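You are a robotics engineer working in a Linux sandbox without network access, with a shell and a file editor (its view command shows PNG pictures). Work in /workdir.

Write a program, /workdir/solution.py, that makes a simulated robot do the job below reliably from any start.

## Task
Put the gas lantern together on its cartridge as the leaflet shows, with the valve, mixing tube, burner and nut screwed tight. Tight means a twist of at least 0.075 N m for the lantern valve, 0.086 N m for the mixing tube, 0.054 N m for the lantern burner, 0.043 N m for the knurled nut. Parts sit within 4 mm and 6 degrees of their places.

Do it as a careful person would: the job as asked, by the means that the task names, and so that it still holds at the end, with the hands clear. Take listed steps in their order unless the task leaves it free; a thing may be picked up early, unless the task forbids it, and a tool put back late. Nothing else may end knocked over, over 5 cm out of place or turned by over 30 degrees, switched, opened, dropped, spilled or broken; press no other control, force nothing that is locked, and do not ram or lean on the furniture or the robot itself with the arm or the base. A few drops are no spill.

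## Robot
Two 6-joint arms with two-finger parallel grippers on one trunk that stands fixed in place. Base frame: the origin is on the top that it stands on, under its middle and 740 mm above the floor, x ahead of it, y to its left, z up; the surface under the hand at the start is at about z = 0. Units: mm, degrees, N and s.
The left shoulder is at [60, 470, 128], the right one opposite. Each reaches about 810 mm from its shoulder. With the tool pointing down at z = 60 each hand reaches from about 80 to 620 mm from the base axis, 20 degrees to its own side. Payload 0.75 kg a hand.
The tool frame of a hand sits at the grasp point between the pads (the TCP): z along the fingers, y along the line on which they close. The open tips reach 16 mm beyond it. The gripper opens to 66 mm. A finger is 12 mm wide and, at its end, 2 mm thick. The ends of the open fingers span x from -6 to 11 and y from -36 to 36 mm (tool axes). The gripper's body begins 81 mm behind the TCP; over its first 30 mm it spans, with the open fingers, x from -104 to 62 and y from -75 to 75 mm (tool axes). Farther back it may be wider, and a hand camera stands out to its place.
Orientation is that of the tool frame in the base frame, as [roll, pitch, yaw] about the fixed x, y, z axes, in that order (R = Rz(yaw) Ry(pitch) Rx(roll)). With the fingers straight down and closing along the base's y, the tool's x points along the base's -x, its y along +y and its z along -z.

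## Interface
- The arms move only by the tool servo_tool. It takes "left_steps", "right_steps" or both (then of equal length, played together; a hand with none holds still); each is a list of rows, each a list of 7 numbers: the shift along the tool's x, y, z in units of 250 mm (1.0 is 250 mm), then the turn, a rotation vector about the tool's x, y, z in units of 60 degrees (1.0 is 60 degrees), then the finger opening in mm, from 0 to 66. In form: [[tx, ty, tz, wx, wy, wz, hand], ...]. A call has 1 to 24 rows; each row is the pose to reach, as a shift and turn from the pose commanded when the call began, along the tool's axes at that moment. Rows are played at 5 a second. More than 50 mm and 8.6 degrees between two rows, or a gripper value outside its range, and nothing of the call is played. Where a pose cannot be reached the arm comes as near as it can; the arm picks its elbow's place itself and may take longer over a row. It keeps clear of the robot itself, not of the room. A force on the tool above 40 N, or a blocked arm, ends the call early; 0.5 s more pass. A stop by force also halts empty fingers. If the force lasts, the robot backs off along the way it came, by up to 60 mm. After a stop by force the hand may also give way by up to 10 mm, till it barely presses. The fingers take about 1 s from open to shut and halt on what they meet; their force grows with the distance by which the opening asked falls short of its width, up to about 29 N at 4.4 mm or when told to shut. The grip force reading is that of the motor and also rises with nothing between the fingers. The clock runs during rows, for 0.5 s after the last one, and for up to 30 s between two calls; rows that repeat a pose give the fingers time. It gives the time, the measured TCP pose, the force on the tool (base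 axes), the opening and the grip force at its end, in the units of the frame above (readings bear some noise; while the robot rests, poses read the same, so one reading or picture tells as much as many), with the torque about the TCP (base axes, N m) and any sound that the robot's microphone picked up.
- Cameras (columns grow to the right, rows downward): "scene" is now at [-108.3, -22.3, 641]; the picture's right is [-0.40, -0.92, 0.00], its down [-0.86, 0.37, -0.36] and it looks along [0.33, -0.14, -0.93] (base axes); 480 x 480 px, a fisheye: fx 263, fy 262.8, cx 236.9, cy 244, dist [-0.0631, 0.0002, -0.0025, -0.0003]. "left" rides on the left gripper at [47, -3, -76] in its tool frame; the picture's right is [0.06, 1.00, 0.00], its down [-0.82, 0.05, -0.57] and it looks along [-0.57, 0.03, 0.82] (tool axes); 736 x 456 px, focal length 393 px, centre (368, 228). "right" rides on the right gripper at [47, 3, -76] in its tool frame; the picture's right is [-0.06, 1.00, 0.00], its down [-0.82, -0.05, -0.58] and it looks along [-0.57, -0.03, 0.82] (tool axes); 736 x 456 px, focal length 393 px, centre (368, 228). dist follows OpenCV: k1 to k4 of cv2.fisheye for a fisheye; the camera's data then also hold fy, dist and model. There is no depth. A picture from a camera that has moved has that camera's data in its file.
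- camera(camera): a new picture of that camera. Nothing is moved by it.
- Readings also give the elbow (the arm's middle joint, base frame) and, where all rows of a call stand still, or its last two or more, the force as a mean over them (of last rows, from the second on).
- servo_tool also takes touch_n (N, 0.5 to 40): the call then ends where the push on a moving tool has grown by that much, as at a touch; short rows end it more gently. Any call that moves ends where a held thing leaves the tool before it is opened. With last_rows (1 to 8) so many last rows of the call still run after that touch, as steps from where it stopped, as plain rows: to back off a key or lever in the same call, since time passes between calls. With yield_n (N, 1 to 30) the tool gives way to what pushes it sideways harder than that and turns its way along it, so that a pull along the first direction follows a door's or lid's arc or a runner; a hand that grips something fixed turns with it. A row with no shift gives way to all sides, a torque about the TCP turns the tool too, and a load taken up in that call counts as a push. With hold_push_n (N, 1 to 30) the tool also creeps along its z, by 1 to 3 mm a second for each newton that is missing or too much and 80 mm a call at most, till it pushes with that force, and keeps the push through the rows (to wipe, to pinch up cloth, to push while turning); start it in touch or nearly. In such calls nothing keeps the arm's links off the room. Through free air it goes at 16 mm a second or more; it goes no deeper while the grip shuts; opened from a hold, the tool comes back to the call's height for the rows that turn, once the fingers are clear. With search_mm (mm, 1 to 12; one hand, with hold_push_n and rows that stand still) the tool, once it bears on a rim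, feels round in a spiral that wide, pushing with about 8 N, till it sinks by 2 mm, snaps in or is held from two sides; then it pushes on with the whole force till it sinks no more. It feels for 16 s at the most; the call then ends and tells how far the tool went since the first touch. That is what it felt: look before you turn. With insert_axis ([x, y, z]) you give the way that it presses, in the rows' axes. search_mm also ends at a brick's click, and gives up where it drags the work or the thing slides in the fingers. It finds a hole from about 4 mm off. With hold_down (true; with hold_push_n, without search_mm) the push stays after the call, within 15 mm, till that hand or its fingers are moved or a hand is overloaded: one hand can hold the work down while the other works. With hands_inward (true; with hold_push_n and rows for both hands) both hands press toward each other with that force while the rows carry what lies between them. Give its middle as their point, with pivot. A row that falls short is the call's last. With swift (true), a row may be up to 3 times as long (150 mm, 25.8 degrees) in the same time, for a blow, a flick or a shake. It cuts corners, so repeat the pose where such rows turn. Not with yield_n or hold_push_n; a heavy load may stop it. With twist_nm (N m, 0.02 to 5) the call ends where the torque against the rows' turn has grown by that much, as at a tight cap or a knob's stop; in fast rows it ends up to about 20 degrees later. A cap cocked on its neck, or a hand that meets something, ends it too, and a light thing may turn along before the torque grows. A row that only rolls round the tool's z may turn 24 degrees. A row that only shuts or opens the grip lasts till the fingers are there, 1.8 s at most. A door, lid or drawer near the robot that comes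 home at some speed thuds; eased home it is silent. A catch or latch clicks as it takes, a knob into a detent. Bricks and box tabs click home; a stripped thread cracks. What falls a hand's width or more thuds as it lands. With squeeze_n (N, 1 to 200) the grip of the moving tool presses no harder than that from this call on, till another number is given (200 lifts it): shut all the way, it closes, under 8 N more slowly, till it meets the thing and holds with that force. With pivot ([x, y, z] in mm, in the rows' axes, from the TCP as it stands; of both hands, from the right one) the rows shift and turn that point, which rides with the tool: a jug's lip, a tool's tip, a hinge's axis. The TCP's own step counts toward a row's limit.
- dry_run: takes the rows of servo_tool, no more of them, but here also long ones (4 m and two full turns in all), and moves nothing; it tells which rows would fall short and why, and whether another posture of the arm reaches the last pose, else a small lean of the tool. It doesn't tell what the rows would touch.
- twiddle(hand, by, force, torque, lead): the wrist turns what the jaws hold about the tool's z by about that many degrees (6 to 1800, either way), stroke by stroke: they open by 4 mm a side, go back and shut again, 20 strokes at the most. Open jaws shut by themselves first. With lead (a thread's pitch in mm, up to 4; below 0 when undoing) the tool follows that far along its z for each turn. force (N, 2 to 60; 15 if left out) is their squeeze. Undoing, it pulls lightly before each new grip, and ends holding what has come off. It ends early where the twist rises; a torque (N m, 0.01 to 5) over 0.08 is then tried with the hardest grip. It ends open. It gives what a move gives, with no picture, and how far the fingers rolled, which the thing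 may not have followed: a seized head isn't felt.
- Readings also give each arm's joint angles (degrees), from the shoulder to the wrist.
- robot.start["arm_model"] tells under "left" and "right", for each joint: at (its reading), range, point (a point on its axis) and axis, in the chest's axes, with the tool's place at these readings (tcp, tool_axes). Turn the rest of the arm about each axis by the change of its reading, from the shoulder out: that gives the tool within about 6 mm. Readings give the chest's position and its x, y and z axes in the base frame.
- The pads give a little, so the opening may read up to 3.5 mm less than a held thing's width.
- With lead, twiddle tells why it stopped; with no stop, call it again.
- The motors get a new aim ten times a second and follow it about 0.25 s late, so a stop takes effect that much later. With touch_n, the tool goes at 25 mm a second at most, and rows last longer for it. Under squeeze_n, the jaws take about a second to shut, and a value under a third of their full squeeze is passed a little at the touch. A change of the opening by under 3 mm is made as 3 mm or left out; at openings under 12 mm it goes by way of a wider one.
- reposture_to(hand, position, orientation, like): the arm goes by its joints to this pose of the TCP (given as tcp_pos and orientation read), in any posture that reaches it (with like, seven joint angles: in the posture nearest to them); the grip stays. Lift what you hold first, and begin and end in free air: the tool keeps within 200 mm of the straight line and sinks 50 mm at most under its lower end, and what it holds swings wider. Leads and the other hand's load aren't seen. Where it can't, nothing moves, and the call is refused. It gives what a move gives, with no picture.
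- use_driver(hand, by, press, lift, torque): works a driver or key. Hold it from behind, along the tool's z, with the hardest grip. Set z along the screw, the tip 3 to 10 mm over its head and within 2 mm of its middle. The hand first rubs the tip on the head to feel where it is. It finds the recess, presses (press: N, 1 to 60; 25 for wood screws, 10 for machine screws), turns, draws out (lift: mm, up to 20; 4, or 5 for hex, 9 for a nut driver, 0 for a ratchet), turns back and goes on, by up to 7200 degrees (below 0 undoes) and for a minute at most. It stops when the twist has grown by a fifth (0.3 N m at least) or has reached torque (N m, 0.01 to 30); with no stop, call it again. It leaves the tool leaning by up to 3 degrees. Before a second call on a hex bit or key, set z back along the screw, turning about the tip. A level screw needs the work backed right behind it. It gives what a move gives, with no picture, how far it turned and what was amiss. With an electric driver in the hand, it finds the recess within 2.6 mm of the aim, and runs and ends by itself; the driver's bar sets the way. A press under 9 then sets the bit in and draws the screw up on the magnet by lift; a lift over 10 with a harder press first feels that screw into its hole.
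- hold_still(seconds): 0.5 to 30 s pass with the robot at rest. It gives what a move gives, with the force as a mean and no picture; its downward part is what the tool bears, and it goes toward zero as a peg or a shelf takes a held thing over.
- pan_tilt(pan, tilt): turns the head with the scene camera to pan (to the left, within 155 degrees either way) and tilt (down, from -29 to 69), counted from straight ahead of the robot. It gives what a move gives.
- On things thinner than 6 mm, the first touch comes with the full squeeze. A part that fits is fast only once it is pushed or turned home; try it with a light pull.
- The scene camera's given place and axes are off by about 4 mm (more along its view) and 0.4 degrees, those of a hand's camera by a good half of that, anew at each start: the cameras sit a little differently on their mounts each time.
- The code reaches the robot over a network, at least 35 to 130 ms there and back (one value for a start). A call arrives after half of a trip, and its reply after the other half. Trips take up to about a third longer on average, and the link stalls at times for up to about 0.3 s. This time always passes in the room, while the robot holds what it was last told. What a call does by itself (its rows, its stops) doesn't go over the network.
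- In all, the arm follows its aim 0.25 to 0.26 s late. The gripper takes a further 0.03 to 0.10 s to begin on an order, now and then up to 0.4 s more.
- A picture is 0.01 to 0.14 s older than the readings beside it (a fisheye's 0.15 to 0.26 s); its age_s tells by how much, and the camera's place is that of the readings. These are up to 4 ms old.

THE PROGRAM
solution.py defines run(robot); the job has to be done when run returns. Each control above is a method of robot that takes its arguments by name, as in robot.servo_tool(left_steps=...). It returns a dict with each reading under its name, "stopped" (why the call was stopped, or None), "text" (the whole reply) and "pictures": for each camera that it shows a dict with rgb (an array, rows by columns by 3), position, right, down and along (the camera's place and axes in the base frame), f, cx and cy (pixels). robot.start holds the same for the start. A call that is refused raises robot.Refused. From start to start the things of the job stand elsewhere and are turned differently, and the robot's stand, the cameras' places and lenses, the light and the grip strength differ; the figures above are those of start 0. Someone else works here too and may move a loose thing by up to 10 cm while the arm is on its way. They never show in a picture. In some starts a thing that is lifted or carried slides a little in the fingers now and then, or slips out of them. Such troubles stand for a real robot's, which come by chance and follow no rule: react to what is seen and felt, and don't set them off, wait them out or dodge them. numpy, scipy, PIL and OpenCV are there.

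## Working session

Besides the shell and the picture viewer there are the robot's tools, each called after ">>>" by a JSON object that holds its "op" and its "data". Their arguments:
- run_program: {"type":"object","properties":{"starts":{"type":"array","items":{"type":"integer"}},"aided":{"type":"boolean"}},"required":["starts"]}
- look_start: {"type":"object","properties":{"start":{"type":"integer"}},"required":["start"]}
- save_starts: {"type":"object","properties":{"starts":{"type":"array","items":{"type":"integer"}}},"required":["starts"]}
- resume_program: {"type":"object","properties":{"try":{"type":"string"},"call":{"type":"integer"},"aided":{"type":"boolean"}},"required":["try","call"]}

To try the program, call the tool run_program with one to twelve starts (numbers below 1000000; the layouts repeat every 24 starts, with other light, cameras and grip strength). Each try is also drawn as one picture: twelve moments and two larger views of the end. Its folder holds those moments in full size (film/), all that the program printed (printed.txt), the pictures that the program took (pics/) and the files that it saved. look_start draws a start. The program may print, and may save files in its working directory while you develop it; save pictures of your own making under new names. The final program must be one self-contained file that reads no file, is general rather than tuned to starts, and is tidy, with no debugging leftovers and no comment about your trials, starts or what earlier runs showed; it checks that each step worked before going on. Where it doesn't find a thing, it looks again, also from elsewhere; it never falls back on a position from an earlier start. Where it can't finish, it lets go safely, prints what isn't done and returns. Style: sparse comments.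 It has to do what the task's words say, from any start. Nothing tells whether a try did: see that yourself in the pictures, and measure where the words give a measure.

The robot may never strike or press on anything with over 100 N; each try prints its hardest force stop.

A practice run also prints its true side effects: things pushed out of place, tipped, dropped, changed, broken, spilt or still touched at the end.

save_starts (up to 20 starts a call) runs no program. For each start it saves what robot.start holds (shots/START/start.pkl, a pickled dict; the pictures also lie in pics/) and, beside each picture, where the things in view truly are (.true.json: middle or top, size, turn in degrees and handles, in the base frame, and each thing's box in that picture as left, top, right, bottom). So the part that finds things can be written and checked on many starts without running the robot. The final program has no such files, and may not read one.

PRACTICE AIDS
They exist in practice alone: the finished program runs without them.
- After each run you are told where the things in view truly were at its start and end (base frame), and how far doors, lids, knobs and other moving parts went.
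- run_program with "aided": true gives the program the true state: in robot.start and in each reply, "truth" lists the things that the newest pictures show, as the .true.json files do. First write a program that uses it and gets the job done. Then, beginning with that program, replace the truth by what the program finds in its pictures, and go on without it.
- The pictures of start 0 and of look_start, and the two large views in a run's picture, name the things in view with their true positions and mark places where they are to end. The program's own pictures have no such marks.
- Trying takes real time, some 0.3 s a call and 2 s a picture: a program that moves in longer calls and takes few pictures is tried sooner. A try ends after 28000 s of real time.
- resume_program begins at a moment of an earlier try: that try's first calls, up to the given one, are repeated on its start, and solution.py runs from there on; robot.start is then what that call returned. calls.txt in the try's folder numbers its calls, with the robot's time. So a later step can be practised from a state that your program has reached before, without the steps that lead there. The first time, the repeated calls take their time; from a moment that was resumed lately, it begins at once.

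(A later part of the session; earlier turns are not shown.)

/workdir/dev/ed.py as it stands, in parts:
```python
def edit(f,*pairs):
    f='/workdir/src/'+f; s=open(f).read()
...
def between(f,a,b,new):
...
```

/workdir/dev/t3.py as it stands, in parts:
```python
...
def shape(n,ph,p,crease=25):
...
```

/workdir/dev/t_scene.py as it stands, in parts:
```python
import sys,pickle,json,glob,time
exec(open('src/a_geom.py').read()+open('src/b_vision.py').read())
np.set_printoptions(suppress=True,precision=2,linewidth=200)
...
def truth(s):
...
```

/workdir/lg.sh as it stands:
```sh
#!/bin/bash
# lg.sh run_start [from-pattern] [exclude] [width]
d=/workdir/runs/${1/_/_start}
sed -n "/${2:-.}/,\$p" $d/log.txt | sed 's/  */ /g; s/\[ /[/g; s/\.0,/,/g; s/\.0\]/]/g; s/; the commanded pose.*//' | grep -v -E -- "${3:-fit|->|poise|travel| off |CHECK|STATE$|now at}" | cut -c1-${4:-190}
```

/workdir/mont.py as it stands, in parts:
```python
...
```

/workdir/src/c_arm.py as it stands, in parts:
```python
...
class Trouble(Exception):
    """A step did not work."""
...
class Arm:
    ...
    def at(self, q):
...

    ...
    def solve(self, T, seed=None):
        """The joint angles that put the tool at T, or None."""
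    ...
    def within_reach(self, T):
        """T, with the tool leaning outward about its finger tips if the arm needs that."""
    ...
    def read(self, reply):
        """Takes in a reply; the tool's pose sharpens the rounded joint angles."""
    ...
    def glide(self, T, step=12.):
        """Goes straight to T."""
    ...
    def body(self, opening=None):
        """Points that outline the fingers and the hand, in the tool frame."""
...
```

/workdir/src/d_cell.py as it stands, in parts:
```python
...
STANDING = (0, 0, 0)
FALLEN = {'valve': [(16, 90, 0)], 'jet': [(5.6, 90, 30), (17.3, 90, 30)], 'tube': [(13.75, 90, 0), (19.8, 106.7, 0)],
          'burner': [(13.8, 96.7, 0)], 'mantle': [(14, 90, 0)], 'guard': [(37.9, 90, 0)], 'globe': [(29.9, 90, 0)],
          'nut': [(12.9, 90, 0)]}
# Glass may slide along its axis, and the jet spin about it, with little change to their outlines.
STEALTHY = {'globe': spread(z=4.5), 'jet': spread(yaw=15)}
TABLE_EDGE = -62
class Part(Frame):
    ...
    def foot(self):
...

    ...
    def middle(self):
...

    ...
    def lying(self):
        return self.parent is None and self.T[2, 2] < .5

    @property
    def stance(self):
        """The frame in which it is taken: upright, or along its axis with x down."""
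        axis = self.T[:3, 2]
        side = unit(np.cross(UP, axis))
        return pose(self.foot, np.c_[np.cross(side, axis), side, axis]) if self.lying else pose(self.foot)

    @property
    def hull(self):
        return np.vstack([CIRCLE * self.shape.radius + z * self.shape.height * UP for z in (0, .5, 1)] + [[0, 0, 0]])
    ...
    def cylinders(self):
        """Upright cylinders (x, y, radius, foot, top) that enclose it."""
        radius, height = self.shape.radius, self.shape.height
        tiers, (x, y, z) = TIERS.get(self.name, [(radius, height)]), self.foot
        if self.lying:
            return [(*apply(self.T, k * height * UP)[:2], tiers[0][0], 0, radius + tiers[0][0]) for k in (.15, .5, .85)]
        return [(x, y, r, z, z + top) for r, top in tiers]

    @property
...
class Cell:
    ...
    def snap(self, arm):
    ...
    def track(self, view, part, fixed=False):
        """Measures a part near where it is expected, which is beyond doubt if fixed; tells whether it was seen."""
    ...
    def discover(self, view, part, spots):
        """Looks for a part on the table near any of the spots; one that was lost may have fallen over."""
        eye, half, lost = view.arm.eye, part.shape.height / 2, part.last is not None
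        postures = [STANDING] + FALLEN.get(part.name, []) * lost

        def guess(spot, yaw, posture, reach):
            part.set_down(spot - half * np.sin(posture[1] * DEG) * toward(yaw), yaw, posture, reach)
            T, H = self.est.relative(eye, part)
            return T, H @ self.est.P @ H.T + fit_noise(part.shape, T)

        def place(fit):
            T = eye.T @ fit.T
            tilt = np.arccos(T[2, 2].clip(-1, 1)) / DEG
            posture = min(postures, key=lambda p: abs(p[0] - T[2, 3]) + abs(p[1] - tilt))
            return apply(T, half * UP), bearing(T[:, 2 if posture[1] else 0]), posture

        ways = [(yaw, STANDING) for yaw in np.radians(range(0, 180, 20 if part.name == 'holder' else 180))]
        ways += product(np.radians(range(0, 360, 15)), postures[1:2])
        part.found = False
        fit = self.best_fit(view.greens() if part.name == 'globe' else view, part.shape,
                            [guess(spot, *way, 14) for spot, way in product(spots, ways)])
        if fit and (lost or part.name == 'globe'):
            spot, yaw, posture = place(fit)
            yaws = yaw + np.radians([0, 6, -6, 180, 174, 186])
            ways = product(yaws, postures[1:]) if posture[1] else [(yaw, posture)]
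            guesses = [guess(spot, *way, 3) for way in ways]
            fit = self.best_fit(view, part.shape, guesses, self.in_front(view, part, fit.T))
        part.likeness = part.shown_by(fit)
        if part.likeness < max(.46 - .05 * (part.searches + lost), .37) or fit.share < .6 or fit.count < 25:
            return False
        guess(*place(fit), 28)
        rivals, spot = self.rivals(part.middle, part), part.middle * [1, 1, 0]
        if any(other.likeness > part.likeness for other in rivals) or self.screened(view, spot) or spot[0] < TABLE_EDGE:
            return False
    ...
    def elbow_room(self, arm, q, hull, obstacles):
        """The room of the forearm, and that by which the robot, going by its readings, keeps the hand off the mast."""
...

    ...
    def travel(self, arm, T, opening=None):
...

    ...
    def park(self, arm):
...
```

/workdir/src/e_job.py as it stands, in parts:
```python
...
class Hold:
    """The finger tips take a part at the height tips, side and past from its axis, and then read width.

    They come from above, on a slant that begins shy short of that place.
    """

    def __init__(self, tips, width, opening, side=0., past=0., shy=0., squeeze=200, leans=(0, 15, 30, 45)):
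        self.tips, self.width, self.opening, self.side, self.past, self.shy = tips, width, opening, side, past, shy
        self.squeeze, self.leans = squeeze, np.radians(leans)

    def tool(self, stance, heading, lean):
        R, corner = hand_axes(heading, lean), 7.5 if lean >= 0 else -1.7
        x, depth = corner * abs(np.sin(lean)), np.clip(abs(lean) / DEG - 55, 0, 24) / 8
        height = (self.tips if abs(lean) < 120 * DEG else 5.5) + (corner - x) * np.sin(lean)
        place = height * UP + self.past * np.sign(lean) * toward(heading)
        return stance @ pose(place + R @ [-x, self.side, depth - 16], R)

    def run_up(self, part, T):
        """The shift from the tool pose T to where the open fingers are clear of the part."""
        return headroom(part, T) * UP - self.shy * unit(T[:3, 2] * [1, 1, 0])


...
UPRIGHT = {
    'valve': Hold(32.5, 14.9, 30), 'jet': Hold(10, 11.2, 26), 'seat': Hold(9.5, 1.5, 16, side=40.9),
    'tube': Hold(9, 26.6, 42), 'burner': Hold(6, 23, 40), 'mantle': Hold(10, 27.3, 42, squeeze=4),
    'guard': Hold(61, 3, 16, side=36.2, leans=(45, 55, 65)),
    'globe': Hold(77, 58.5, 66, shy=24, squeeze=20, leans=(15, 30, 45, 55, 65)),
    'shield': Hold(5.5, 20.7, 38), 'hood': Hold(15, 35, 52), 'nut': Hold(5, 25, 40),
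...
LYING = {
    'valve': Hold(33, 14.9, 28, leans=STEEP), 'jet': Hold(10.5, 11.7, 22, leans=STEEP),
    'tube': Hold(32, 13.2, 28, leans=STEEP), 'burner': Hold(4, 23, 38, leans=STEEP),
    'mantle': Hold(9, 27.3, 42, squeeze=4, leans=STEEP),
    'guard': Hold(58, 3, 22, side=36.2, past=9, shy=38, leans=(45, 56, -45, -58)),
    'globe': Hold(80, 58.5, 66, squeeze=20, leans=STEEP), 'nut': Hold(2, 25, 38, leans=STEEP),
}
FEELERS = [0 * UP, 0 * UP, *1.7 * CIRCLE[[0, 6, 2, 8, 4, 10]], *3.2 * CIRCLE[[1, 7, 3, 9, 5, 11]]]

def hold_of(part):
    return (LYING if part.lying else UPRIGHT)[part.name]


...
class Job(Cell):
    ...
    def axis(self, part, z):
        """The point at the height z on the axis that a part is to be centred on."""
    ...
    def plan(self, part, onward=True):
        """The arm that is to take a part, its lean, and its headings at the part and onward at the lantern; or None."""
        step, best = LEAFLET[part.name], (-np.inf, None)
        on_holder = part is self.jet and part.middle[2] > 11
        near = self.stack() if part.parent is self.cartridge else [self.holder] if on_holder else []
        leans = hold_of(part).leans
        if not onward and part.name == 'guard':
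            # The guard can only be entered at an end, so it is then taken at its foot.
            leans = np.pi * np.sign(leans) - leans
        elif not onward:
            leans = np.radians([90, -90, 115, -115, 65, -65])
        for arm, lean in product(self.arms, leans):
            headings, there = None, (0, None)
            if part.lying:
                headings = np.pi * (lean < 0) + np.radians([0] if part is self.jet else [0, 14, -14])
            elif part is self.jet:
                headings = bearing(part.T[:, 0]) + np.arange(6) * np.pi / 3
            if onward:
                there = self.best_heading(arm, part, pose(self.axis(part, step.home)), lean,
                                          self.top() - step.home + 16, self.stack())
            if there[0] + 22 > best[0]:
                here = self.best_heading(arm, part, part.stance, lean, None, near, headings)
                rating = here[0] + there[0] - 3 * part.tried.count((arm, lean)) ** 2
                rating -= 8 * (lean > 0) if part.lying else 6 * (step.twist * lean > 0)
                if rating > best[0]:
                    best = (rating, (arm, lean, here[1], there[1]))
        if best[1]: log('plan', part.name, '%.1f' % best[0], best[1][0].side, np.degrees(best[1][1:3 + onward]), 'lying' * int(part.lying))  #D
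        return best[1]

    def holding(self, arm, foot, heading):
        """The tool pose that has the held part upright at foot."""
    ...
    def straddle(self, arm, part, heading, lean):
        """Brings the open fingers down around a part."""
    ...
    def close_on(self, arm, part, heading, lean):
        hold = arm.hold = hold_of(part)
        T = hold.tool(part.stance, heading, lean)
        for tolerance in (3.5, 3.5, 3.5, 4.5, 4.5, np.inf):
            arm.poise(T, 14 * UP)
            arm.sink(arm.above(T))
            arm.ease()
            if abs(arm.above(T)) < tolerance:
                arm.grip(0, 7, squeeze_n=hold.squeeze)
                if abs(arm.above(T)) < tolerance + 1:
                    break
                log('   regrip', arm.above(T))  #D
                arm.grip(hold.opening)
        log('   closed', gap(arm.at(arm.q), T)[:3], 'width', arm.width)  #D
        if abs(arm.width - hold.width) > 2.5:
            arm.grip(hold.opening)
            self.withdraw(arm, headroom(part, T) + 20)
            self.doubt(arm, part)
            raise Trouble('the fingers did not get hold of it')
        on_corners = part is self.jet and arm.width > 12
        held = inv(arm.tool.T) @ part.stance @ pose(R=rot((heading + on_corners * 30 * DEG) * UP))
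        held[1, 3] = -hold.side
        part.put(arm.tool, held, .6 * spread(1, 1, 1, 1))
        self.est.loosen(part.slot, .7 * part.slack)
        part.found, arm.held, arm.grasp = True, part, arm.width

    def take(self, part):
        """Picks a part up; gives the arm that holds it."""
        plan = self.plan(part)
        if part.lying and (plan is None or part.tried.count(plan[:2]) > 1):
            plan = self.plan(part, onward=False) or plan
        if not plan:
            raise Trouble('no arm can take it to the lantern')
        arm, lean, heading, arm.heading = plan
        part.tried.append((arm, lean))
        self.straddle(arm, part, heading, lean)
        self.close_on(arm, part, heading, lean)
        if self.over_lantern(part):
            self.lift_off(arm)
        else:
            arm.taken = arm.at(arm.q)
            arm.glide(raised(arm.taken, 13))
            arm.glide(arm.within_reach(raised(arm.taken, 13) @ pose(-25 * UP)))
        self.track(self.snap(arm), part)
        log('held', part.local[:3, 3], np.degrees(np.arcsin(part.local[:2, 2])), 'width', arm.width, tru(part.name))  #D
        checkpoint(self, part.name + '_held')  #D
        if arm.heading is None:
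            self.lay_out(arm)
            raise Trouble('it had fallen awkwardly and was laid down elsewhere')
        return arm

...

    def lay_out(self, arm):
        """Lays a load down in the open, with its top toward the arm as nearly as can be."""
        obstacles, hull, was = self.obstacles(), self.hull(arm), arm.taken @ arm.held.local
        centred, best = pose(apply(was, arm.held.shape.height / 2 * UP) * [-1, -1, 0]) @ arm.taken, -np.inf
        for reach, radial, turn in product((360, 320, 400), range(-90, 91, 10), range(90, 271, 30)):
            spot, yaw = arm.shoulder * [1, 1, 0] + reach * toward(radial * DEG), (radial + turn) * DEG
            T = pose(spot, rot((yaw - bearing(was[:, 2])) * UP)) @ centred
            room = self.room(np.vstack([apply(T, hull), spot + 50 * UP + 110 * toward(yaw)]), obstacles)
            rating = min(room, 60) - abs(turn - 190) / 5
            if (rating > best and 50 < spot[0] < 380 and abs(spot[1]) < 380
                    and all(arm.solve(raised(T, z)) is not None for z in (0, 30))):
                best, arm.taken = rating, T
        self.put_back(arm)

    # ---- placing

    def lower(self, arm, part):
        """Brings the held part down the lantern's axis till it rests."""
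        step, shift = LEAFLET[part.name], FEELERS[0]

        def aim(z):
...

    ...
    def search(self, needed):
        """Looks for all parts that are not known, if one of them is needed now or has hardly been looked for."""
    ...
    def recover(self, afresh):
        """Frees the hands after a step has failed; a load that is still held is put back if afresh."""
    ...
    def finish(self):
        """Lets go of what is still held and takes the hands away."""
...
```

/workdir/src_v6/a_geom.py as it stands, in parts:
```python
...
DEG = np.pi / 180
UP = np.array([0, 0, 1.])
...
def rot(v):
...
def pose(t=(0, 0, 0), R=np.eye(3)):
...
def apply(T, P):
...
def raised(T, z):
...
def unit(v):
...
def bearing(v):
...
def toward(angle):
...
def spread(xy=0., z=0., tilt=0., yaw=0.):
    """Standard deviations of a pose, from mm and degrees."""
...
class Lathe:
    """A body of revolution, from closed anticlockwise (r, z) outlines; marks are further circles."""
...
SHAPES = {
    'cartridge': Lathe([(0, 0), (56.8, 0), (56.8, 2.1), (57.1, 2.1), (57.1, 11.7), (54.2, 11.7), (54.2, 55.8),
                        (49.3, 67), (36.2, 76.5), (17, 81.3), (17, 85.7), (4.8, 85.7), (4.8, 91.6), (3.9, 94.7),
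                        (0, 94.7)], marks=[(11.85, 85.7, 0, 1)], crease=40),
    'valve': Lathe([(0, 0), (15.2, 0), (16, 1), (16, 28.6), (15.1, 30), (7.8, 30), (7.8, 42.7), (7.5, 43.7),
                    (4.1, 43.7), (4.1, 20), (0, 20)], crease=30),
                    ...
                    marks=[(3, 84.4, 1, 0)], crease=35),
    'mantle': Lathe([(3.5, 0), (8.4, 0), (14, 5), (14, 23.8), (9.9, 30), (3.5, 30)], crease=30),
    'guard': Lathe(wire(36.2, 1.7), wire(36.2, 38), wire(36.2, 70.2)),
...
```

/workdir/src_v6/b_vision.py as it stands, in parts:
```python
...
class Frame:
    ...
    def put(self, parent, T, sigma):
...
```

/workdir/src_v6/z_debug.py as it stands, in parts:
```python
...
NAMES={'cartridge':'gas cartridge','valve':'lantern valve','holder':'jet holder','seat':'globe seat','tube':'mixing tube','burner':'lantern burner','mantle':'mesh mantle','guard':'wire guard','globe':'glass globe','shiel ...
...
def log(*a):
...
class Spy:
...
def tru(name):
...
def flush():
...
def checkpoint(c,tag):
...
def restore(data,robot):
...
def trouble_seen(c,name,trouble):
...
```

```bash
cd /workdir && cat > /tmp/e4.py <<'EOF'
exec(open('dev/ed.py').read())
edit('a_geom.py',("Lathe([(3.5, 0), (8.4, 0), (14, 5), (14, 23.8), (9.9, 30), (3.5, 30)], crease=30)","Lathe([(3.5, 0), (11, 0), (14, 5), (14, 23.8), (9.9, 30), (3.5, 30)], crease=28)"))
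edit('d_cell.py',
("""          'nut': [(12.9, 90, 0)]}
""","""          'nut': [(12.9, 90, 0)]}
CAPSIZED = {name: [(SHAPES[name].height, 180, 0)] for name in ('seat', 'mantle', 'guard', 'shield', 'hood', 'nut')}
"""),
("""        return self.parent is None and self.T[2, 2] < .5
""","""        return self.parent is None and abs(self.T[2, 2]) < .5

    @property
    def upended(self):
        return self.parent is None and self.T[2, 2] <= -.5
"""),
("""        side = unit(np.cross(UP, axis))
        return pose(self.foot, np.c_[np.cross(side, axis), side, axis]) if self.lying else pose(self.foot)
""","""        side = unit(np.cross(UP, axis))
        if self.lying:
            return pose(self.foot, np.c_[np.cross(side, axis), side, axis])
        return pose(self.foot - self.upended * self.shape.height * UP)
"""),
("""        return [(x, y, r, z, z + top) for r, top in tiers]
""","""        return [(x, y, radius, 0, height)] if self.upended else [(x, y, r, z, z + top) for r, top in tiers]
"""),
("""        postures = [STANDING] + FALLEN.get(part.name, []) * lost
""","""        standing, lying = [STANDING] + CAPSIZED.get(part.name, []) * lost, FALLEN.get(part.name, []) * lost
"""),
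("""            posture = min(postures, key=lambda p: abs(p[0] - T[2, 3]) + abs(p[1] - tilt))
            return apply(T, half * UP), bearing(T[:, 2 if posture[1] else 0]), posture

        ways = [(yaw, STANDING) for yaw in np.radians(range(0, 180, 20 if part.name == 'holder' else 180))]
        ways += product(np.radians(range(0, 360, 15)), postures[1:2])
""","""            posture = min(standing + lying, key=lambda p: abs(p[0] - T[2, 3]) + abs(p[1] - tilt))
            return apply(T, half * UP), bearing(T[:, 2 if posture in lying else 0]), posture

        ways = [*product(np.radians(range(0, 180, 20 if part.name == 'holder' else 180)), standing),
                *product(np.radians(range(0, 360, 15)), lying[:1])]
"""),
("""            ways = product(yaws, postures[1:]) if posture[1] else [(yaw, posture)]
""","""            ways = product(yaws, lying) if posture in lying else product([yaw], standing)
"""))
edit('e_job.py',
("""    They come from above, on a slant that begins shy short of that place.
    \"\"\"

    def __init__(self, tips, width, opening, side=0., past=0., shy=0., squeeze=200, leans=(0, 15, 30, 45)):
        self.tips, self.width, self.opening, self.side, self.past, self.shy = tips, width, opening, side, past, shy
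        self.squeeze, self.leans = squeeze, np.radians(leans)
""","""    They come from above, on a slant that begins shy short of that place. A part that is upside down is then tipped
    over by the angle flip.
    \"\"\"

    def __init__(self, tips, width, opening, side=0., past=0., shy=0., squeeze=200, leans=(0, 15, 30, 45), flip=0):
        self.tips, self.width, self.opening, self.side, self.past, self.shy = tips, width, opening, side, past, shy
        self.squeeze, self.leans, self.flip = squeeze, np.radians(leans), flip * DEG
"""),
("""FEELERS = [""","""UPENDED = {
    'seat': Hold(9, 33.5, 42, side=25.2, leans=(30, -30), flip=115),
    'mantle': Hold(9, 27.3, 42, squeeze=4, leans=(55, -35), flip=90),
    'guard': Hold(61, 3, 16, side=36.2, leans=(45, 55, 65), flip=90),
    'shield': Hold(3.5, 61.5, 66, past=-12, shy=25, leans=(55, -36), flip=115),
    'nut': Hold(9, 25, 40, leans=(55, -35), flip=100),
}
FEELERS = ["""),
("""    return (LYING if part.lying else UPRIGHT)[part.name]
""","""    holds = LYING if part.lying else UPENDED if part.upended else UPRIGHT
    if part.name not in holds:
        raise Trouble('it lies upside down, where the fingers cannot take it')
    return holds[part.name]
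"""),
("""        if not onward and part.name == 'guard':
            # The guard can only be entered at an end, so it is then taken at its foot.
            leans = np.pi * np.sign(leans) - leans
        elif not onward:
            leans = np.radians([90, -90, 115, -115, 65, -65])
""","""        if part.lying and not onward:
            # The guard can only be entered at an end, so it is then taken at its foot.
            steep = np.radians([90, -90, 115, -115, 65, -65])
            leans = np.pi * np.sign(leans) - leans if part.name == 'guard' else steep
"""),
("""        held[1, 3] = -hold.side
""","""        if part.upended:
            held = held @ pose(part.shape.height * UP, rot([np.pi, 0, 0]))
        held[1, 3] = -hold.side
"""),
("""        plan = self.plan(part)
        if part.lying""","""        plan = self.plan(part, onward=not part.upended)
        if part.lying"""),
("""            self.lay_out(arm)
""","""            self.lay_out(arm, arm.hold.flip * np.sign(lean))
"""))
between('e_job.py',"    def lay_out(","    # ---- placing",'''    def lay_out(self, arm, flip):
        """Lays a load down in the open, tipped by flip, with its top toward the arm as nearly as can be."""
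        part, obstacles, hull, best = arm.held, self.obstacles(), self.hull(arm), -np.inf
        T = arm.taken @ pose(R=rot([0, flip, 0]))
        if flip:
            T = raised(T, -min(apply(T, hull)[:, 2].min(), apply(T, arm.body(arm.width))[:, 2].min() - 5))
        was = T @ part.local
        centred = pose(apply(was, part.shape.height / 2 * UP) * [-1, -1, 0]) @ T
        for reach, radial, turn in product((360, 320, 400, 460), range(-90, 91, 10), range(0, 360, 30)):
            spot, yaw = arm.shoulder * [1, 1, 0] + reach * toward(radial * DEG), (radial + turn) * DEG
            T = pose(spot, rot((yaw - bearing(was[:, 2])) * UP)) @ centred
            room = self.room(np.vstack([apply(T, hull), spot + 50 * UP + 110 * toward(yaw)]), obstacles)
            rating = min(room, 60) - abs(turn - 190) / 5
            if rating > best and 50 < spot[0] < 380 and abs(spot[1]) < 380:
                ends = [arm.solve(raised(T, z)) for z in (0, 30)]
                if all(q is not None and self.elbow_room(arm, q, hull, obstacles) > 0 for q in ends):
                    best, arm.taken = rating, T
        log('   lay_out %.0f' % best, arm.taken[:3, 3], arm.taken[:3, 2], arm.solve(arm.taken) / DEG)  #D
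        self.put_back(arm)

''')
EOF
python3 /tmp/e4.py; cat > dev/x14.py <<'EOF'
def truth_now(c,name):
    c.robot.camera(camera='scene'); return Spy.truth[NAMES[name]]
def upend(c,part):
    """dev: leaves an upright part upside down"""
    name=part.name; old=UPRIGHT[name]
    flip={'mantle':90,'guard':90,'nut':90}.get(name,125)
    UPRIGHT[name]=Hold(old.tips+(name in('nut','shield','hood')),old.width,old.opening,old.side,old.past,old.shy,old.squeeze,(55,50,-35),flip)
    try:
        arm,lean,heading,arm.heading=c.plan(part,onward=False) or (_ for _ in ()).throw(Trouble('no plan to upend'))
        c.straddle(arm,part,heading,lean); c.close_on(arm,part,heading,lean)
    finally: UPRIGHT[name]=old
    arm.taken=arm.at(arm.q); arm.glide(raised(arm.taken,13)); c.track(c.snap(arm),part)
    c.lay_out(arm,flip*DEG*np.sign(lean)); log('UPEND1',name,truth_now(c,name)['tilt'])
    for _ in range(3):
        c.search([part])
        if part.found: break
    if flip==90 and part.lying:
        log('  seen lying, top toward %.0f'%(bearing(part.T[:,2])/DEG),'laid %.0f'%(bearing((arm.taken@LAST['local'])[:,2])/DEG))
        # pretend its ends are swapped, take it as for mounting, and stand it on the table
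        top=(arm.taken@LAST['local'])[:3,2]
        if part.T[:3,2]@top>0: part.put(None,part.T@pose(part.shape.height*UP,rot([np.pi,0,0])),spread(1,.3,.5,2))
        plan=c.plan(part)
        if plan is None: raise Trouble('no plan to stand it on its head')
        arm,lean,heading,arm.heading=plan
        c.straddle(arm,part,heading,lean); c.close_on(arm,part,heading,lean)
        T=arm.at(arm.q); arm.glide(raised(T,25)); best=-1e9; hull=c.hull(arm); obs=c.obstacles()
        for reach,radial,turn in product((360,400,440,480),range(-90,91,10),(0,180)):
            spot=arm.shoulder*[1,1,0]+reach*toward(radial*DEG); T=c.holding(arm,spot,(radial+turn)*DEG)
            T=raised(T,max(0,3-apply(T,arm.body(arm.width))[:,2].min()))
            r=min(c.room(apply(T,hull),obs),60)-T[2,3]/10
            if r>best and 50<spot[0]<380 and abs(spot[1])<380 and all(arm.solve(raised(T,z)) is not None for z in (0,30)): best,arm.taken=r,T
        c.put_back(arm); log('UPEND2',name,truth_now(c,name)['tilt'])
LAST={}
_pb=Job.put_back
def put_back(self,arm):
    LAST['local']=arm.held.local; _pb(self,arm)
Job.put_back=put_back
def trial(c,name):
    part=c.parts[name]
    try: c.search([part]); upend(c,part)
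    except Trouble as t: trouble_seen(c,name,t)
    for a in c.arms:
        if a.held: c.recover(True)
    for a in c.arms: c.park(a)
    checkpoint(c,'up_'+name); right(c,name)
def right(c,name):
    part=c.parts[name]; part.tried=[]
    for k in range(6):
        try:
            c.recover(True); c.search([part]); t=truth_now(c,name)
            log('SEEN',name,'found',part.found,'tilt %.0f'%(np.arccos(part.T[2,2].clip(-1,1))/DEG),'like %.2f'%part.likeness,part.middle[:2],tru(name))
            if not part.found: continue
            if not(part.lying or part.upended): break
            arm=c.take(part)
            c.travel(arm,arm.within_reach(c.holding(arm,c.axis(part,300)+[0,0,0],arm.heading))); log('RIGHTED',name,truth_now(c,name)['tilt'])
            c.put_back(arm); break
        except Trouble as t: trouble_seen(c,name,t)
def run(robot):
    robot=Spy(robot)
    try:
        c=restore(CP,robot) if 'CP' in globals() else Job(robot)
        for name in ONLY:
            (right if 'CP' in globals() and name==ONLY[0] else trial)(c,name)
        c.finish()
    finally: flush()
EOF
echo "ONLY=['shield','mantle','seat','nut','guard','hood']" > dev/only.py; ./build.sh src/z_debug.py dev/only.py dev/x14.py
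```

```text
(no output)
```

>>> {"op": "run_program", "data": {"starts": [3], "aided": true}}

```text
start 3: the program crashed; ended at 1534 s after 610 calls; force stops 0; side effects: lan hood is still touched; picture: runs/049_start3/film.png
truly, at the start (base frame, mm): globe seat middle [43.0, 201.0, 8.0], turned -80.0 degrees; mesh mantle middle [269.0, 276.0, 15.0], turned -106.0 degrees; wire guard middle [345.0, -49.0, 36.0], turned -95.0 degrees; glass globe middle [268.0, -275.0, 50.0], turned -97.0 degrees; heat shield middle [118.0, -129.0, 7.0], turned -81.0 degrees; lantern hood middle [126.0, -314.0, 13.0], turned -120.0 degrees; lantern valve middle [54.0, 93.0, 22.0], turned -69.0 degrees; mixing tube middle [326.0, 98.0, 28.0], turned -62.0 degrees; lantern burner middle [368.0, 217.0, 47.0], turned -88.0 degrees; knurled nut middle [22.0, -94.0, 10.0], turned -126.0 degrees; lantern leaflet middle [442.0, -330.0, 133.0], turned -90.0 degrees; gas cartridge middle [178.0, 0.0, 48.0], turned -90.0 degrees; jet holder middle [140.0, 128.0, 6.0], turned -124.0 degrees
truly, at the end (base frame, mm): gas jet middle [140.0, 128.0, 15.0], turned -124.0 degrees; globe seat middle [352.0, 369.0, 8.0], turned 152.0 degrees; mesh mantle middle [264.0, 224.0, 14.0], turned -140.0 degrees; wire guard middle [235.0, 155.0, 38.0], turned -120.0 degrees; glass globe middle [268.0, -275.0, 50.0], turned -97.0 degrees; heat shield middle [27.0, -150.0, 7.0], turned 114.0 degrees; lantern hood middle [121.0, -130.0, 97.0], turned 117.0 degrees; lantern valve middle [54.0, 93.0, 22.0], turned -69.0 degrees; mixing tube middle [326.0, 98.0, 28.0], turned -62.0 degrees; lantern burner middle [368.0, 217.0, 47.0], turned -88.0 degrees; knurled nut middle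 [260.0, -124.0, 11.0], turned -110.0 degrees; gas cartridge middle [178.0, 0.0, 48.0], turned -90.0 degrees; jet holder middle [140.0, 128.0, 6.0], turned -124.0 degrees; lantern leaflet middle [442.0, -330.0, 133.0], turned -90.0 degrees
Traceback (most recent call last):
  File "solution.py", line 1966, in run
    (right if 'CP' in globals() and name==ONLY[0] else trial)(c,name)
    ~~~~~~~~~~~~~~~~~~~~~~~~~~~~~~~~~~~~~~~~~~~~~~~~~~~~~~~~~^^^^^^^^
  File "solution.py", line 1946, in trial
    if a.held: c.recover(True)
               ~~~~~~~~~^^^^^^
  File "solution.py", line 1767, in recover
    self.put_back(arm)
    ~~~~~~~~~~~~~^^^^^
  File "solution.py", line 1939, in put_back
    LAST['local']=arm.held.local; _pb(self,arm)
                                  ~~~^^^^^^^^^^
  File "solution.py", line 1539, in put_back
    self.travel(arm, arm.within_reach(raised(arm.taken, 20) @ pose(-25 * UP)))
    ~~~~~~~~~~~^^^^^^^^^^^^^^^^^^^^^^^^^^^^^^^^^^^^^^^^^^^^^^^^^^^^^^^^^^^^^^^
  File "solution.py", line 1172, in travel
    self.go(arm, T, opening)
    ~~~~~~~^^^^^^^^^^^^^^^^^
  File "solution.py", line 1210, in go
    arm.follow([via for via in path[1:-1] for _ in range(2)] + [ease, goal], opening)
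    ~~~~~~~~~~^^^^^^^^^^^^^^^^^^^^^^^^^^^^^^^^^^^^^^^^^^^^^^^^^^^^^^^^^^^^^^^^^^^^^^^
  File "solution.py", line 683, in follow
    self.send(aims + aims[-1:], opening)
    ~~~~~~~~~^^^^^^^^^^^^^^^^^^^^^^^^^^^
  File "solution.py", line 670, in send
    raise Trouble(stopped)
<run_path>.Trouble: out of reach
```

```bash
cd /workdir; ./lg.sh 049_3 . 'poise|travel| off |CHECK|STATE|now at|fit|->|hover|down miss' 200 | cut -c1-185
```

```text
[36] plan shield 16.7 right [50. 79.97] 
[48] closed [0.11 -0.06 -1.51] width 20.6
[50] lay_out 37 [153.27 -172.19 84.57] [0.95 0.17 -0.26] [110.77 15.85 135.5 -75.82 82.21 -29.79]
[61] UPEND1 shield 125
[68] SEEN shield found True tilt 180 like 0.60 [175.11 -180.83] T([167, -169] z[49, 125] y159.0 t125 @58)
[68] plan shield 7.7 right [-36. 173.29] 
[81] closed [-0.3 -0.2 0.32] width 61.9
[84] held [15.54 0.04 16.57] [-35.69 0.9 ] width 61.9 T([160, -182] z[30, 47] y-120.0 t178 @84)
[84] lay_out 2 [40.51 -149.85 50.77] [0.98 -0.02 -0.19] [124.15 35.55 110.25 -56.57 99.62 150.71]
[93] TROUBLE shield it had fallen awkwardly and was laid down elsewhere < right take w [65.9, 65.9]
[94] truth T([27, -150] z[0, 14] y114.0 t0 @94) T([178, 0] z[0, 95] y-90.0 t0 @94)
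[100] SEEN shield found True tilt 0 like 0.74 [29.28 -150.12] T([27, -150] z[0, 14] y114.0 t0 @100)
[100] plan mantle 12.6 left [-35. -102.61] 
[114] closed [-0.11 0.01 -0.27] width 27.6
[116] lay_out 51 [259.79 231.8 22.46] [0.53 -0.63 -0.57] [49.96 1.54 162.58 -1.3 -37.83 -0.67]
[127] UPEND1 mantle 90
[132] seen lying, top toward 130 laid 130
[132] plan mantle 4.6 left [-70. 194. 35.72] lying
[136] TROUBLE mantle it is not where it was < trial upend straddle confirm w [43.5, 65.9]
[137] truth T([263, 224] z[-2, 30] y-140.0 t90 @137) T([178, 0] z[0, 95] y-90.0 t0 @137)
[143] SEEN mantle found True tilt 90 like 0.48 [264.49 224.35] T([263, 224] z[-2, 30] y-140.0 t90 @143)
[143] plan mantle 16.0 left [-70. 194. 35.72] lying
[157] closed [-0.1 -0.39 -0.42] width 27.6
[160] held [-9.98 0.04 17.35] [70.37 -0.1 ] width 27.6 T([260, 235] z[30, 65] y-140.0 t90 @160)
[162] RIGHTED mantle 14
[174] plan seat 11.6 left [-35. -18.05] 
[187] closed [0.35 -0.01 -0.02] width 0.8
[189] lay_out 46 [397.82 383.81 67.3 ] [0.15 -0.99 0. ] [-19.34 33.41 124.33 78.73 95.21 -158.77]
[200] UPEND1 seat 0
[207] SEEN seat found True tilt 0 like 0.65 [354.31 368.76] T([352, 369] z[0, 15] y152.0 t0 @207)
[207] plan nut 4.0 right [50. 95.38] 
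[220] closed [0.06 -0.37 -0.5 ] width 24.9
[222] lay_out 22 [249.47 -129.78 22.79] [0.55 0.32 -0.77] [74.79 9.01 133.68 -79.63 27.75 -68.4 ]
[233] UPEND1 nut 90
[238] seen lying, top toward -151 laid -150
[238] plan nut -36.2 right [-70. 180. 230.7] lying
[249] closed [-0.11 -0.41 0.09] width 25.1
[260] UPEND2 nut 143
[266] SEEN nut found True tilt 90 like 0.47 [257.39 -127.32] T([260, -124] z[-8, 30] y-110.0 t143 @266)
[266] plan nut -10.4 right [72. 0. 80.78] lying
[270] TROUBLE nut it is not where it was < right take straddle confirm w [65.7, 37.9]
[271] truth T([260, -124] z[-8, 30] y-110.0 t143 @271) T([178, 0] z[0, 95] y-90.0 t0 @271)
[277] SEEN nut found True tilt 90 like 0.39 [257.86 -127.75] T([260, -124] z[-8, 30] y-110.0 t143 @277)
[277] plan nut -16.0 right [72. 14. 80.78] lying
[280] TROUBLE nut it is not where it was < right take straddle confirm w [65.7, 37.9]
[281] truth T([260, -124] z[-8, 30] y-110.0 t143 @281) T([178, 0] z[0, 95] y-90.0 t0 @281)
[287] SEEN nut found True tilt 90 like 0.45 [257.02 -126.5 ] T([260, -124] z[-8, 30] y-110.0 t143 @287)
[287] plan nut -9.3 left [-70. 194. 35.2] lying
[292] TROUBLE nut it is not where it was < right take straddle confirm w [37.7, 65.9]
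[293] truth T([260, -124] z[-8, 30] y-110.0 t143 @293) T([178, 0] z[0, 95] y-90.0 t0 @293)
[309] SEEN nut found True tilt 90 like 0.40 [257.94 -127.22] T([260, -124] z[-8, 30] y-110.0 t143 @309)
[309] plan nut -16.7 right [-70. 180. 230.78] lying
[312] TROUBLE nut it is not where it was < right take straddle confirm w [37.7, 37.9]
[313] truth T([260, -124] z[-8, 30] y-110.0 t143 @313) T([178, 0] z[0, 95] y-90.0 t0 @313)
[318] SEEN nut found True tilt 90 like 0.39 [256.42 -125.54] T([260, -124] z[-8, 30] y-110.0 t143 @318)
[318] plan nut -23.3 right [72. -14. 80.78] lying
[318] plan nut 7.7 right [-90. 180.] lying
[321] TROUBLE nut it is not where it was < right take straddle confirm w [37.7, 37.9]
[322] truth T([260, -124] z[-8, 30] y-110.0 t143 @322) T([178, 0] z[0, 95] y-90.0 t0 @322)
[327] SEEN nut found True tilt 90 like 0.46 [257.54 -127.25] T([260, -124] z[-8, 30] y-110.0 t143 @327)
[327] plan nut -21.1 right [-70. 180. 230.78] lying
[330] TROUBLE nut it is not where it was < right take straddle confirm w [37.7, 37.9]
[331] truth T([260, -124] z[-8, 30] y-110.0 t143 @331) T([178, 0] z[0, 95] y-90.0 t0 @331)
[331] plan guard 10.5 right [-35. 100.84] 
[340] closed [0.26 -0.08 -0.25] width 2.8
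[342] lay_out 26 [116.32 -166.72 47.29] [0.67 0.48 -0.57] [109.36 2.92 147.75 -86.63 52.12 141.57]
[353] UPEND1 guard 90
[360] seen lying, top toward -141 laid -140
[360] plan guard 12.1 left [-45. 166. 10.46] lying
[380] closed [-0.58 -0.69 0.79] width 0.0
[382] TROUBLE guard the fingers did not get hold of it < trial upend close_on w [22, 65.9]
[383] truth T([172, -170] z[-8, 85] y130.0 t90 @383) T([178, 0] z[0, 95] y-90.0 t0 @383)
[389] SEEN guard found True tilt 90 like 0.70 [171.37 -170.66] T([172, -170] z[-8, 85] y130.0 t90 @389)
[389] plan guard 4.8 right [-122. 166.] lying
[401] closed [-0.66 -0.09 0.65] width 3.4
[404] held [5.41 -35.03 2.75] [49.41 6.96] width 3.1 T([177, -165] z[19, 124] y-43.0 t96 @404)
[404] lay_out 13 [123.26 -189.33 50.08] [0.48 -0.31 -0.82] [95.54 11.27 119.4 -29.9 74.62 -65.9 ]
[414] TROUBLE guard it had fallen awkwardly and was laid down elsewhere < right take w [22, 22.3]
[415] truth T([170, -153] z[-8, 82] y-94.0 t90 @415) T([178, 0] z[0, 95] y-90.0 t0 @415)
[422] GONE nut
[425] SEEN guard found True tilt 90 like 0.59 [169.52 -153.78] T([170, -153] z[-8, 82] y-94.0 t90 @425)
[425] plan guard -2.5 right [-122. 166.] lying
[436] closed [0.07 -1.52 1.07] width 3.8
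[439] held [3.03 -35.98 4.26] [53.59 -2.81] width 3.4 T([163, -151] z[18, 114] y-110.0 t94 @439)
[439] lay_out 14 [179.42 -116.29 49.95] [-0.55 -0.17 -0.82] [59.82 28.17 91.99 20.99 88.22 8.24]
[449] TROUBLE guard it had fallen awkwardly and was laid down elsewhere < right take w [22, 22.3]
[450] truth T([168, -169] z[-7, 83] y131.0 t90 @450) T([178, 0] z[0, 95] y-90.0 t0 @450)
[458] GONE nut
[463] SEEN guard found True tilt 90 like 0.63 [166.88 -170.1 ] T([168, -169] z[-7, 83] y131.0 t90 @463)
[463] plan guard -7.7 right [124. 0.] lying
[474] closed [0.31 0.69 1.16] width 2.9
[477] held [0.17 -35.5 7.2 ] [-54.39 -0.66] width 2.5 T([172, -167] z[23, 117] y123.0 t92 @477)
[477] lay_out 19 [223.02 -170.65 44.35] [-0.42 -0.36 -0.83] [56.83 27.71 93.32 6.76 92.01 -168.64]
[485] TROUBLE guard it had fallen awkwardly and was laid down elsewhere < right take w [22, 21.6]
[486] truth T([170, -169] z[-8, 84] y129.0 t90 @486) T([178, 0] z[0, 95] y-90.0 t0 @486)
[493] GONE nut
[496] SEEN guard found True tilt 90 like 0.62 [169.15 -169.85] T([170, -169] z[-8, 84] y129.0 t90 @496)
[496] plan guard -7.4 right [-122. 166.] lying
[506] closed [-0.39 0.31 -0.08] width 4.6
[509] held [1.85 -35.75 6.95] [47.43 -0.37] width 3.5 T([177, -167] z[9, 112] y91.0 t100 @509)
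[509] lay_out 12 [177.92 -118.28 49.28] [-0.53 -0.2 -0.82] [60.72 28.46 91.43 19.28 89.14 5.95]
[517] TROUBLE guard it had fallen awkwardly and was laid down elsewhere < right take w [22, 22.1]
[518] truth T([168, -170] z[-5, 81] y132.0 t90 @518) T([178, 0] z[0, 95] y-90.0 t0 @518)
[527] SEEN guard found True tilt 90 like 0.62 [167.07 -170.87] T([168, -170] z[-5, 81] y132.0 t90 @527)
[527] plan guard -8.7 right [-135. 166.] lying
[536] closed [0.49 0.18 1.02] width 3.1
[539] held [1.89 -35.53 2.2 ] [43.55 -0.69] width 3.1 T([183, -163] z[26, 109] y109.0 t92 @539)
[539] lay_out 14 [209.67 -141.93 48.74] [-0.5 -0.52 -0.69] [60.47 39.16 77.81 8.53 108.94 -8.38]
[547] TROUBLE guard it had fallen awkwardly and was laid down elsewhere < right take w [22, 22]
[548] truth T([212, -185] z[-7, 83] y-29.0 t90 @548) T([178, 0] z[0, 95] y-90.0 t0 @548)
[559] SEEN guard found True tilt 90 like 0.63 [210.8 -186.14] T([212, -185] z[-7, 83] y-29.0 t90 @559)
[559] plan guard -9.8 left [124. 14.] lying
[575] closed [-1.28 -1.69 -1.04] width 3.5
[578] held [1.61 -35.54 6.19] [-55.06 -2.68] width 2.9 T([209, -181] z[23, 118] y-33.0 t90 @578)
[578] lay_out 10 [257.81 109.93 50.79] [-0.59 0.09 -0.8 ] [49.76 35.28 79.65 22.76 95.18 -167.35]
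[588] TROUBLE guard it had fallen awkwardly and was laid down elsewhere < right take w [22, 65.4]
[589] truth T([235, 155] z[-5, 81] y-120.0 t90 @589) T([178, 0] z[0, 95] y-90.0 t0 @589)
[594] plan hood 16.8 right [-35. 82.68] 
[604] closed [-0.49 0.3 0.54] width 34.7
[606] lay_out 20 [119.16 -134.97 67.97] [0.17 0.99 0.01] [78.93 28.83 161.47 -3.99 -100.02 -1.78]
[608] REPLY servo_tool ["right hand out of reach, approached as far as the arm can: row 21 (row 21: the arm would meet the robot's body; short by 11.0 mm and 0.0 degrees)"]
[609] truth T([120, -129] z[44, 159] y117.0 t125 @609) T([178, 0] z[0, 95] y-90.0 t0 @609)
[610] REPLY servo_tool ["right hand out of reach, approached as far as the arm can: row 2 (row 2: the arm would meet the robot's body; short by 5.0 mm and 0.0 degrees)"]
```

```bash
cd /workdir && ./lg.sh 049_3 'UPEND1 mantle' 'poise|travel| off |CHECK|STATE|now at|hover|down miss' 150 | grep -E 'mantle' | sed -n 1,32p; ls runs/049_start3/v1[2-6]*.jpg runs/049_start3/v2[67]*.jpg | xargs -n1 basename | tr '\n' ' '; python3 mont.py 049_3 134 136 160 269
```

```text
[127] UPEND1 mantle 90
[132] fit mantle score 0.59 n 119 share 1.00 d 235 (2.8s)
[132] fit mantle score 0.59 n 120 share 1.00 d 235 (0.1s)
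[132] -> mantle True surprise 0.0 moved [0.01 -0.01 0.01] [-0.02 -0.02 -0. ]
[132] plan mantle 4.6 left [-70. 194. 35.72] lying
[135] fit mantle score 0.39 n 187 share 1.00 d 159 (0.1s)
[135] fit mantle score 0.34 n 187 share 1.00 d 160 (0.0s)
[136] TROUBLE mantle it is not where it was < trial upend straddle confirm w [43.5, 65.9]
[142] fit mantle score 0.59 n 114 share 1.00 d 234 (2.3s)
[142] fit mantle score 0.59 n 114 share 1.00 d 234 (0.1s)
[142] -> mantle True surprise 0.0 moved [-0.04 0.01 -0.01] [0. 0. -0.]
[143] SEEN mantle found True tilt 90 like 0.48 [264.49 224.35] T([263, 224] z[-2, 30] y-140.0 t90 @143)
[143] plan mantle 16.0 left [-70. 194. 35.72] lying
[145] fit mantle score 0.60 n 169 share 0.94 d 161 (0.1s)
[145] fit mantle score 0.60 n 169 share 0.94 d 162 (0.0s)
[145] -> mantle True surprise 0.4 moved [0.03 0.13 0.02] [-0.04 -0.05 -0.02]
[147] fit mantle score 0.56 n 236 share 1.00 d 124 (0.1s)
[147] fit mantle score 0.56 n 237 share 1.00 d 124 (0.0s)
[147] -> mantle True surprise 0.1 moved [0.01 0.05 0.06] [0.02 0.01 0.03]
[160] fit mantle score 0.58 n 204 share 0.76 d 108 (0.1s)
[160] fit mantle score 0.58 n 203 share 0.75 d 108 (0.0s)
[160] -> mantle True surprise 0.8 moved [-0.01 -0.17 -0.63] [-0.2 -0.17 0.53]
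[162] RIGHTED mantle 14
[174] fit mantle score 0.61 n 117 share 1.00 d 235 (2.9s)
[174] fit mantle score 0.62 n 116 share 1.00 d 235 (0.1s)
[174] -> mantle True surprise 0.0 moved [0. -0. 0.] [-0.02 -0.01 -0. ]
[205] fit mantle score 0.64 n 85 share 0.77 d 269 (0.1s)
[205] fit mantle score 0.25 n 113 share 1.00 d 262 (0.0s)
[205] -> mantle True surprise 2.6 moved [0.39 0.17 -0.37] [-0.08 -0.1 0.3 ]
[594] fit mantle score 0.55 n 108 share 1.00 d 256 (0.0s)
[594] fit mantle score 0.55 n 108 share 1.00 d 256 (0.0s)
[594] -> mantle True surprise 0.9 moved [0.01 -0.13 -0.14] [-0.03 -0.02 0.12]
v132.jpg v135.jpg v142.jpg v145.jpg v147.jpg v160.jpg v265.jpg v269.jpg v276.jpg v279.jpg missing 134
missing 136[ WARN:0@0.009] global loadsave.cpp:275 findDecoder imread_('/workdir/runs/049_start3/v134.jpg'): can't open/read file: check file path/integrity
[ WARN:0@0.009] global loadsave.cpp:275 findDecoder imread_('/workdir/runs/049_start3/v136.jpg'): can't open/read file: check file path/integrity
```

View /tmp/m.jpg

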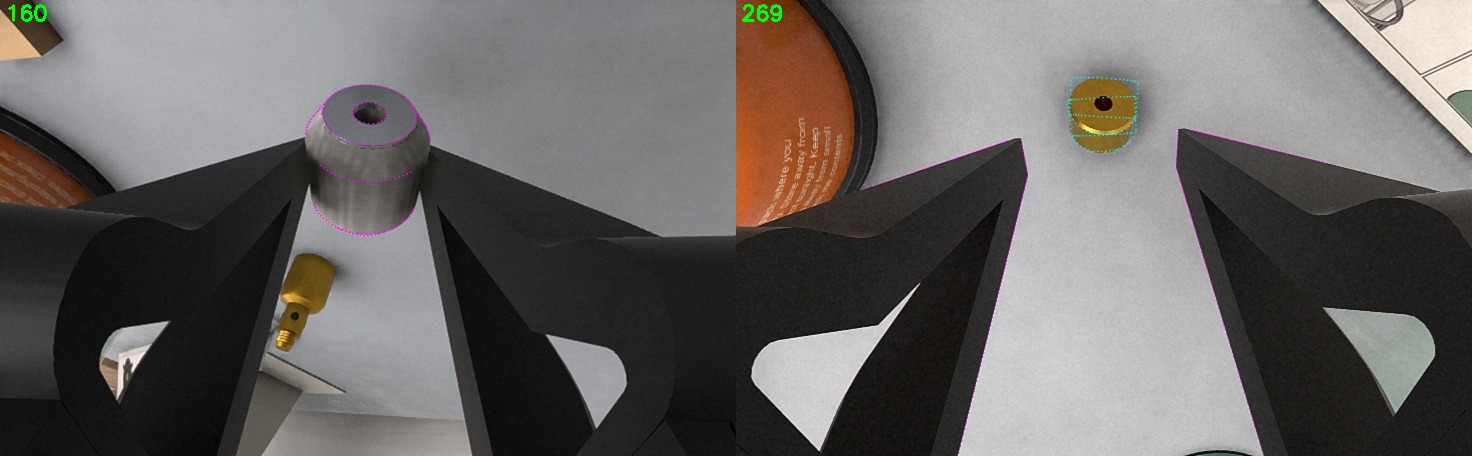

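```bash
cd /workdir && ls && ls src dev && wc -l src/* && cat build.sh final.sh && ls runs | tail -20
```

```text
__pycache__
build.sh
dev
final.sh
lg.sh
mont.py
pics
runs
shots
solution.py
src
src_v1
src_v2
src_v3
src_v4
src_v5
src_v6
start0
dev:
ba.pkl
ba.py
ba2.py
base0.py
bav.py
cal1.py
cal2.py
chk1.py
chk2.py
cp.py
e1.py
e2.py
e3.py
e4.py
e5.py
e6.py
ed.py
fing.py
geo.py
k1.py
k2.py
k3.py
k4.py
k5.py
kin0.py
miss.py
mk.py
off.py
only.py
shapes.py
sheet.py
t1.py
t10.py
t11.py
t12.py
t13.py
t14.py
t2.py
t3.py
t4.py
t5.py
t6.py
t7.py
t8.py
t9.py
t_col.py
t_leaf.py
t_leaf2.py
t_leaf3.py
t_scene.py
t_scene2.py
turns.py
vis0.py
vis1.py
x1.py
x10.py
x11.py
x12.py
x13.py
x14.py
x2.py
x3.py
x4.py
x5.py
x6.py
x7.py
x8.py
x9.py

src:
a_geom.py
b_vision.py
c_arm.py
d_cell.py
e_job.py
z_debug.py
  244 src/a_geom.py
  280 src/b_vision.py
  243 src/c_arm.py
  460 src/d_cell.py
  581 src/e_job.py
   94 src/z_debug.py
 1902 total
#!/bin/bash
cd /workdir; cat src/[a-y]_*.py "$@" > solution.py; python3 -m py_compile solution.py
#!/bin/bash
cd /workdir
{ cat src/[a-y]_*.py | grep -v '#D$'; printf '\n\ndef run(robot):\n    Job(robot).work()\n'; } > solution.py
python3 -m py_compile solution.py
044_start36
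045_start32
046_start39
047_start36
047_start44
047_start46
047_start47
047_start48
047_start49
047_start50
047_start51
047_start52
047_start53
047_start54
047_start55
048_start104
048_start105
048_start106
048_start107
049_start3
```

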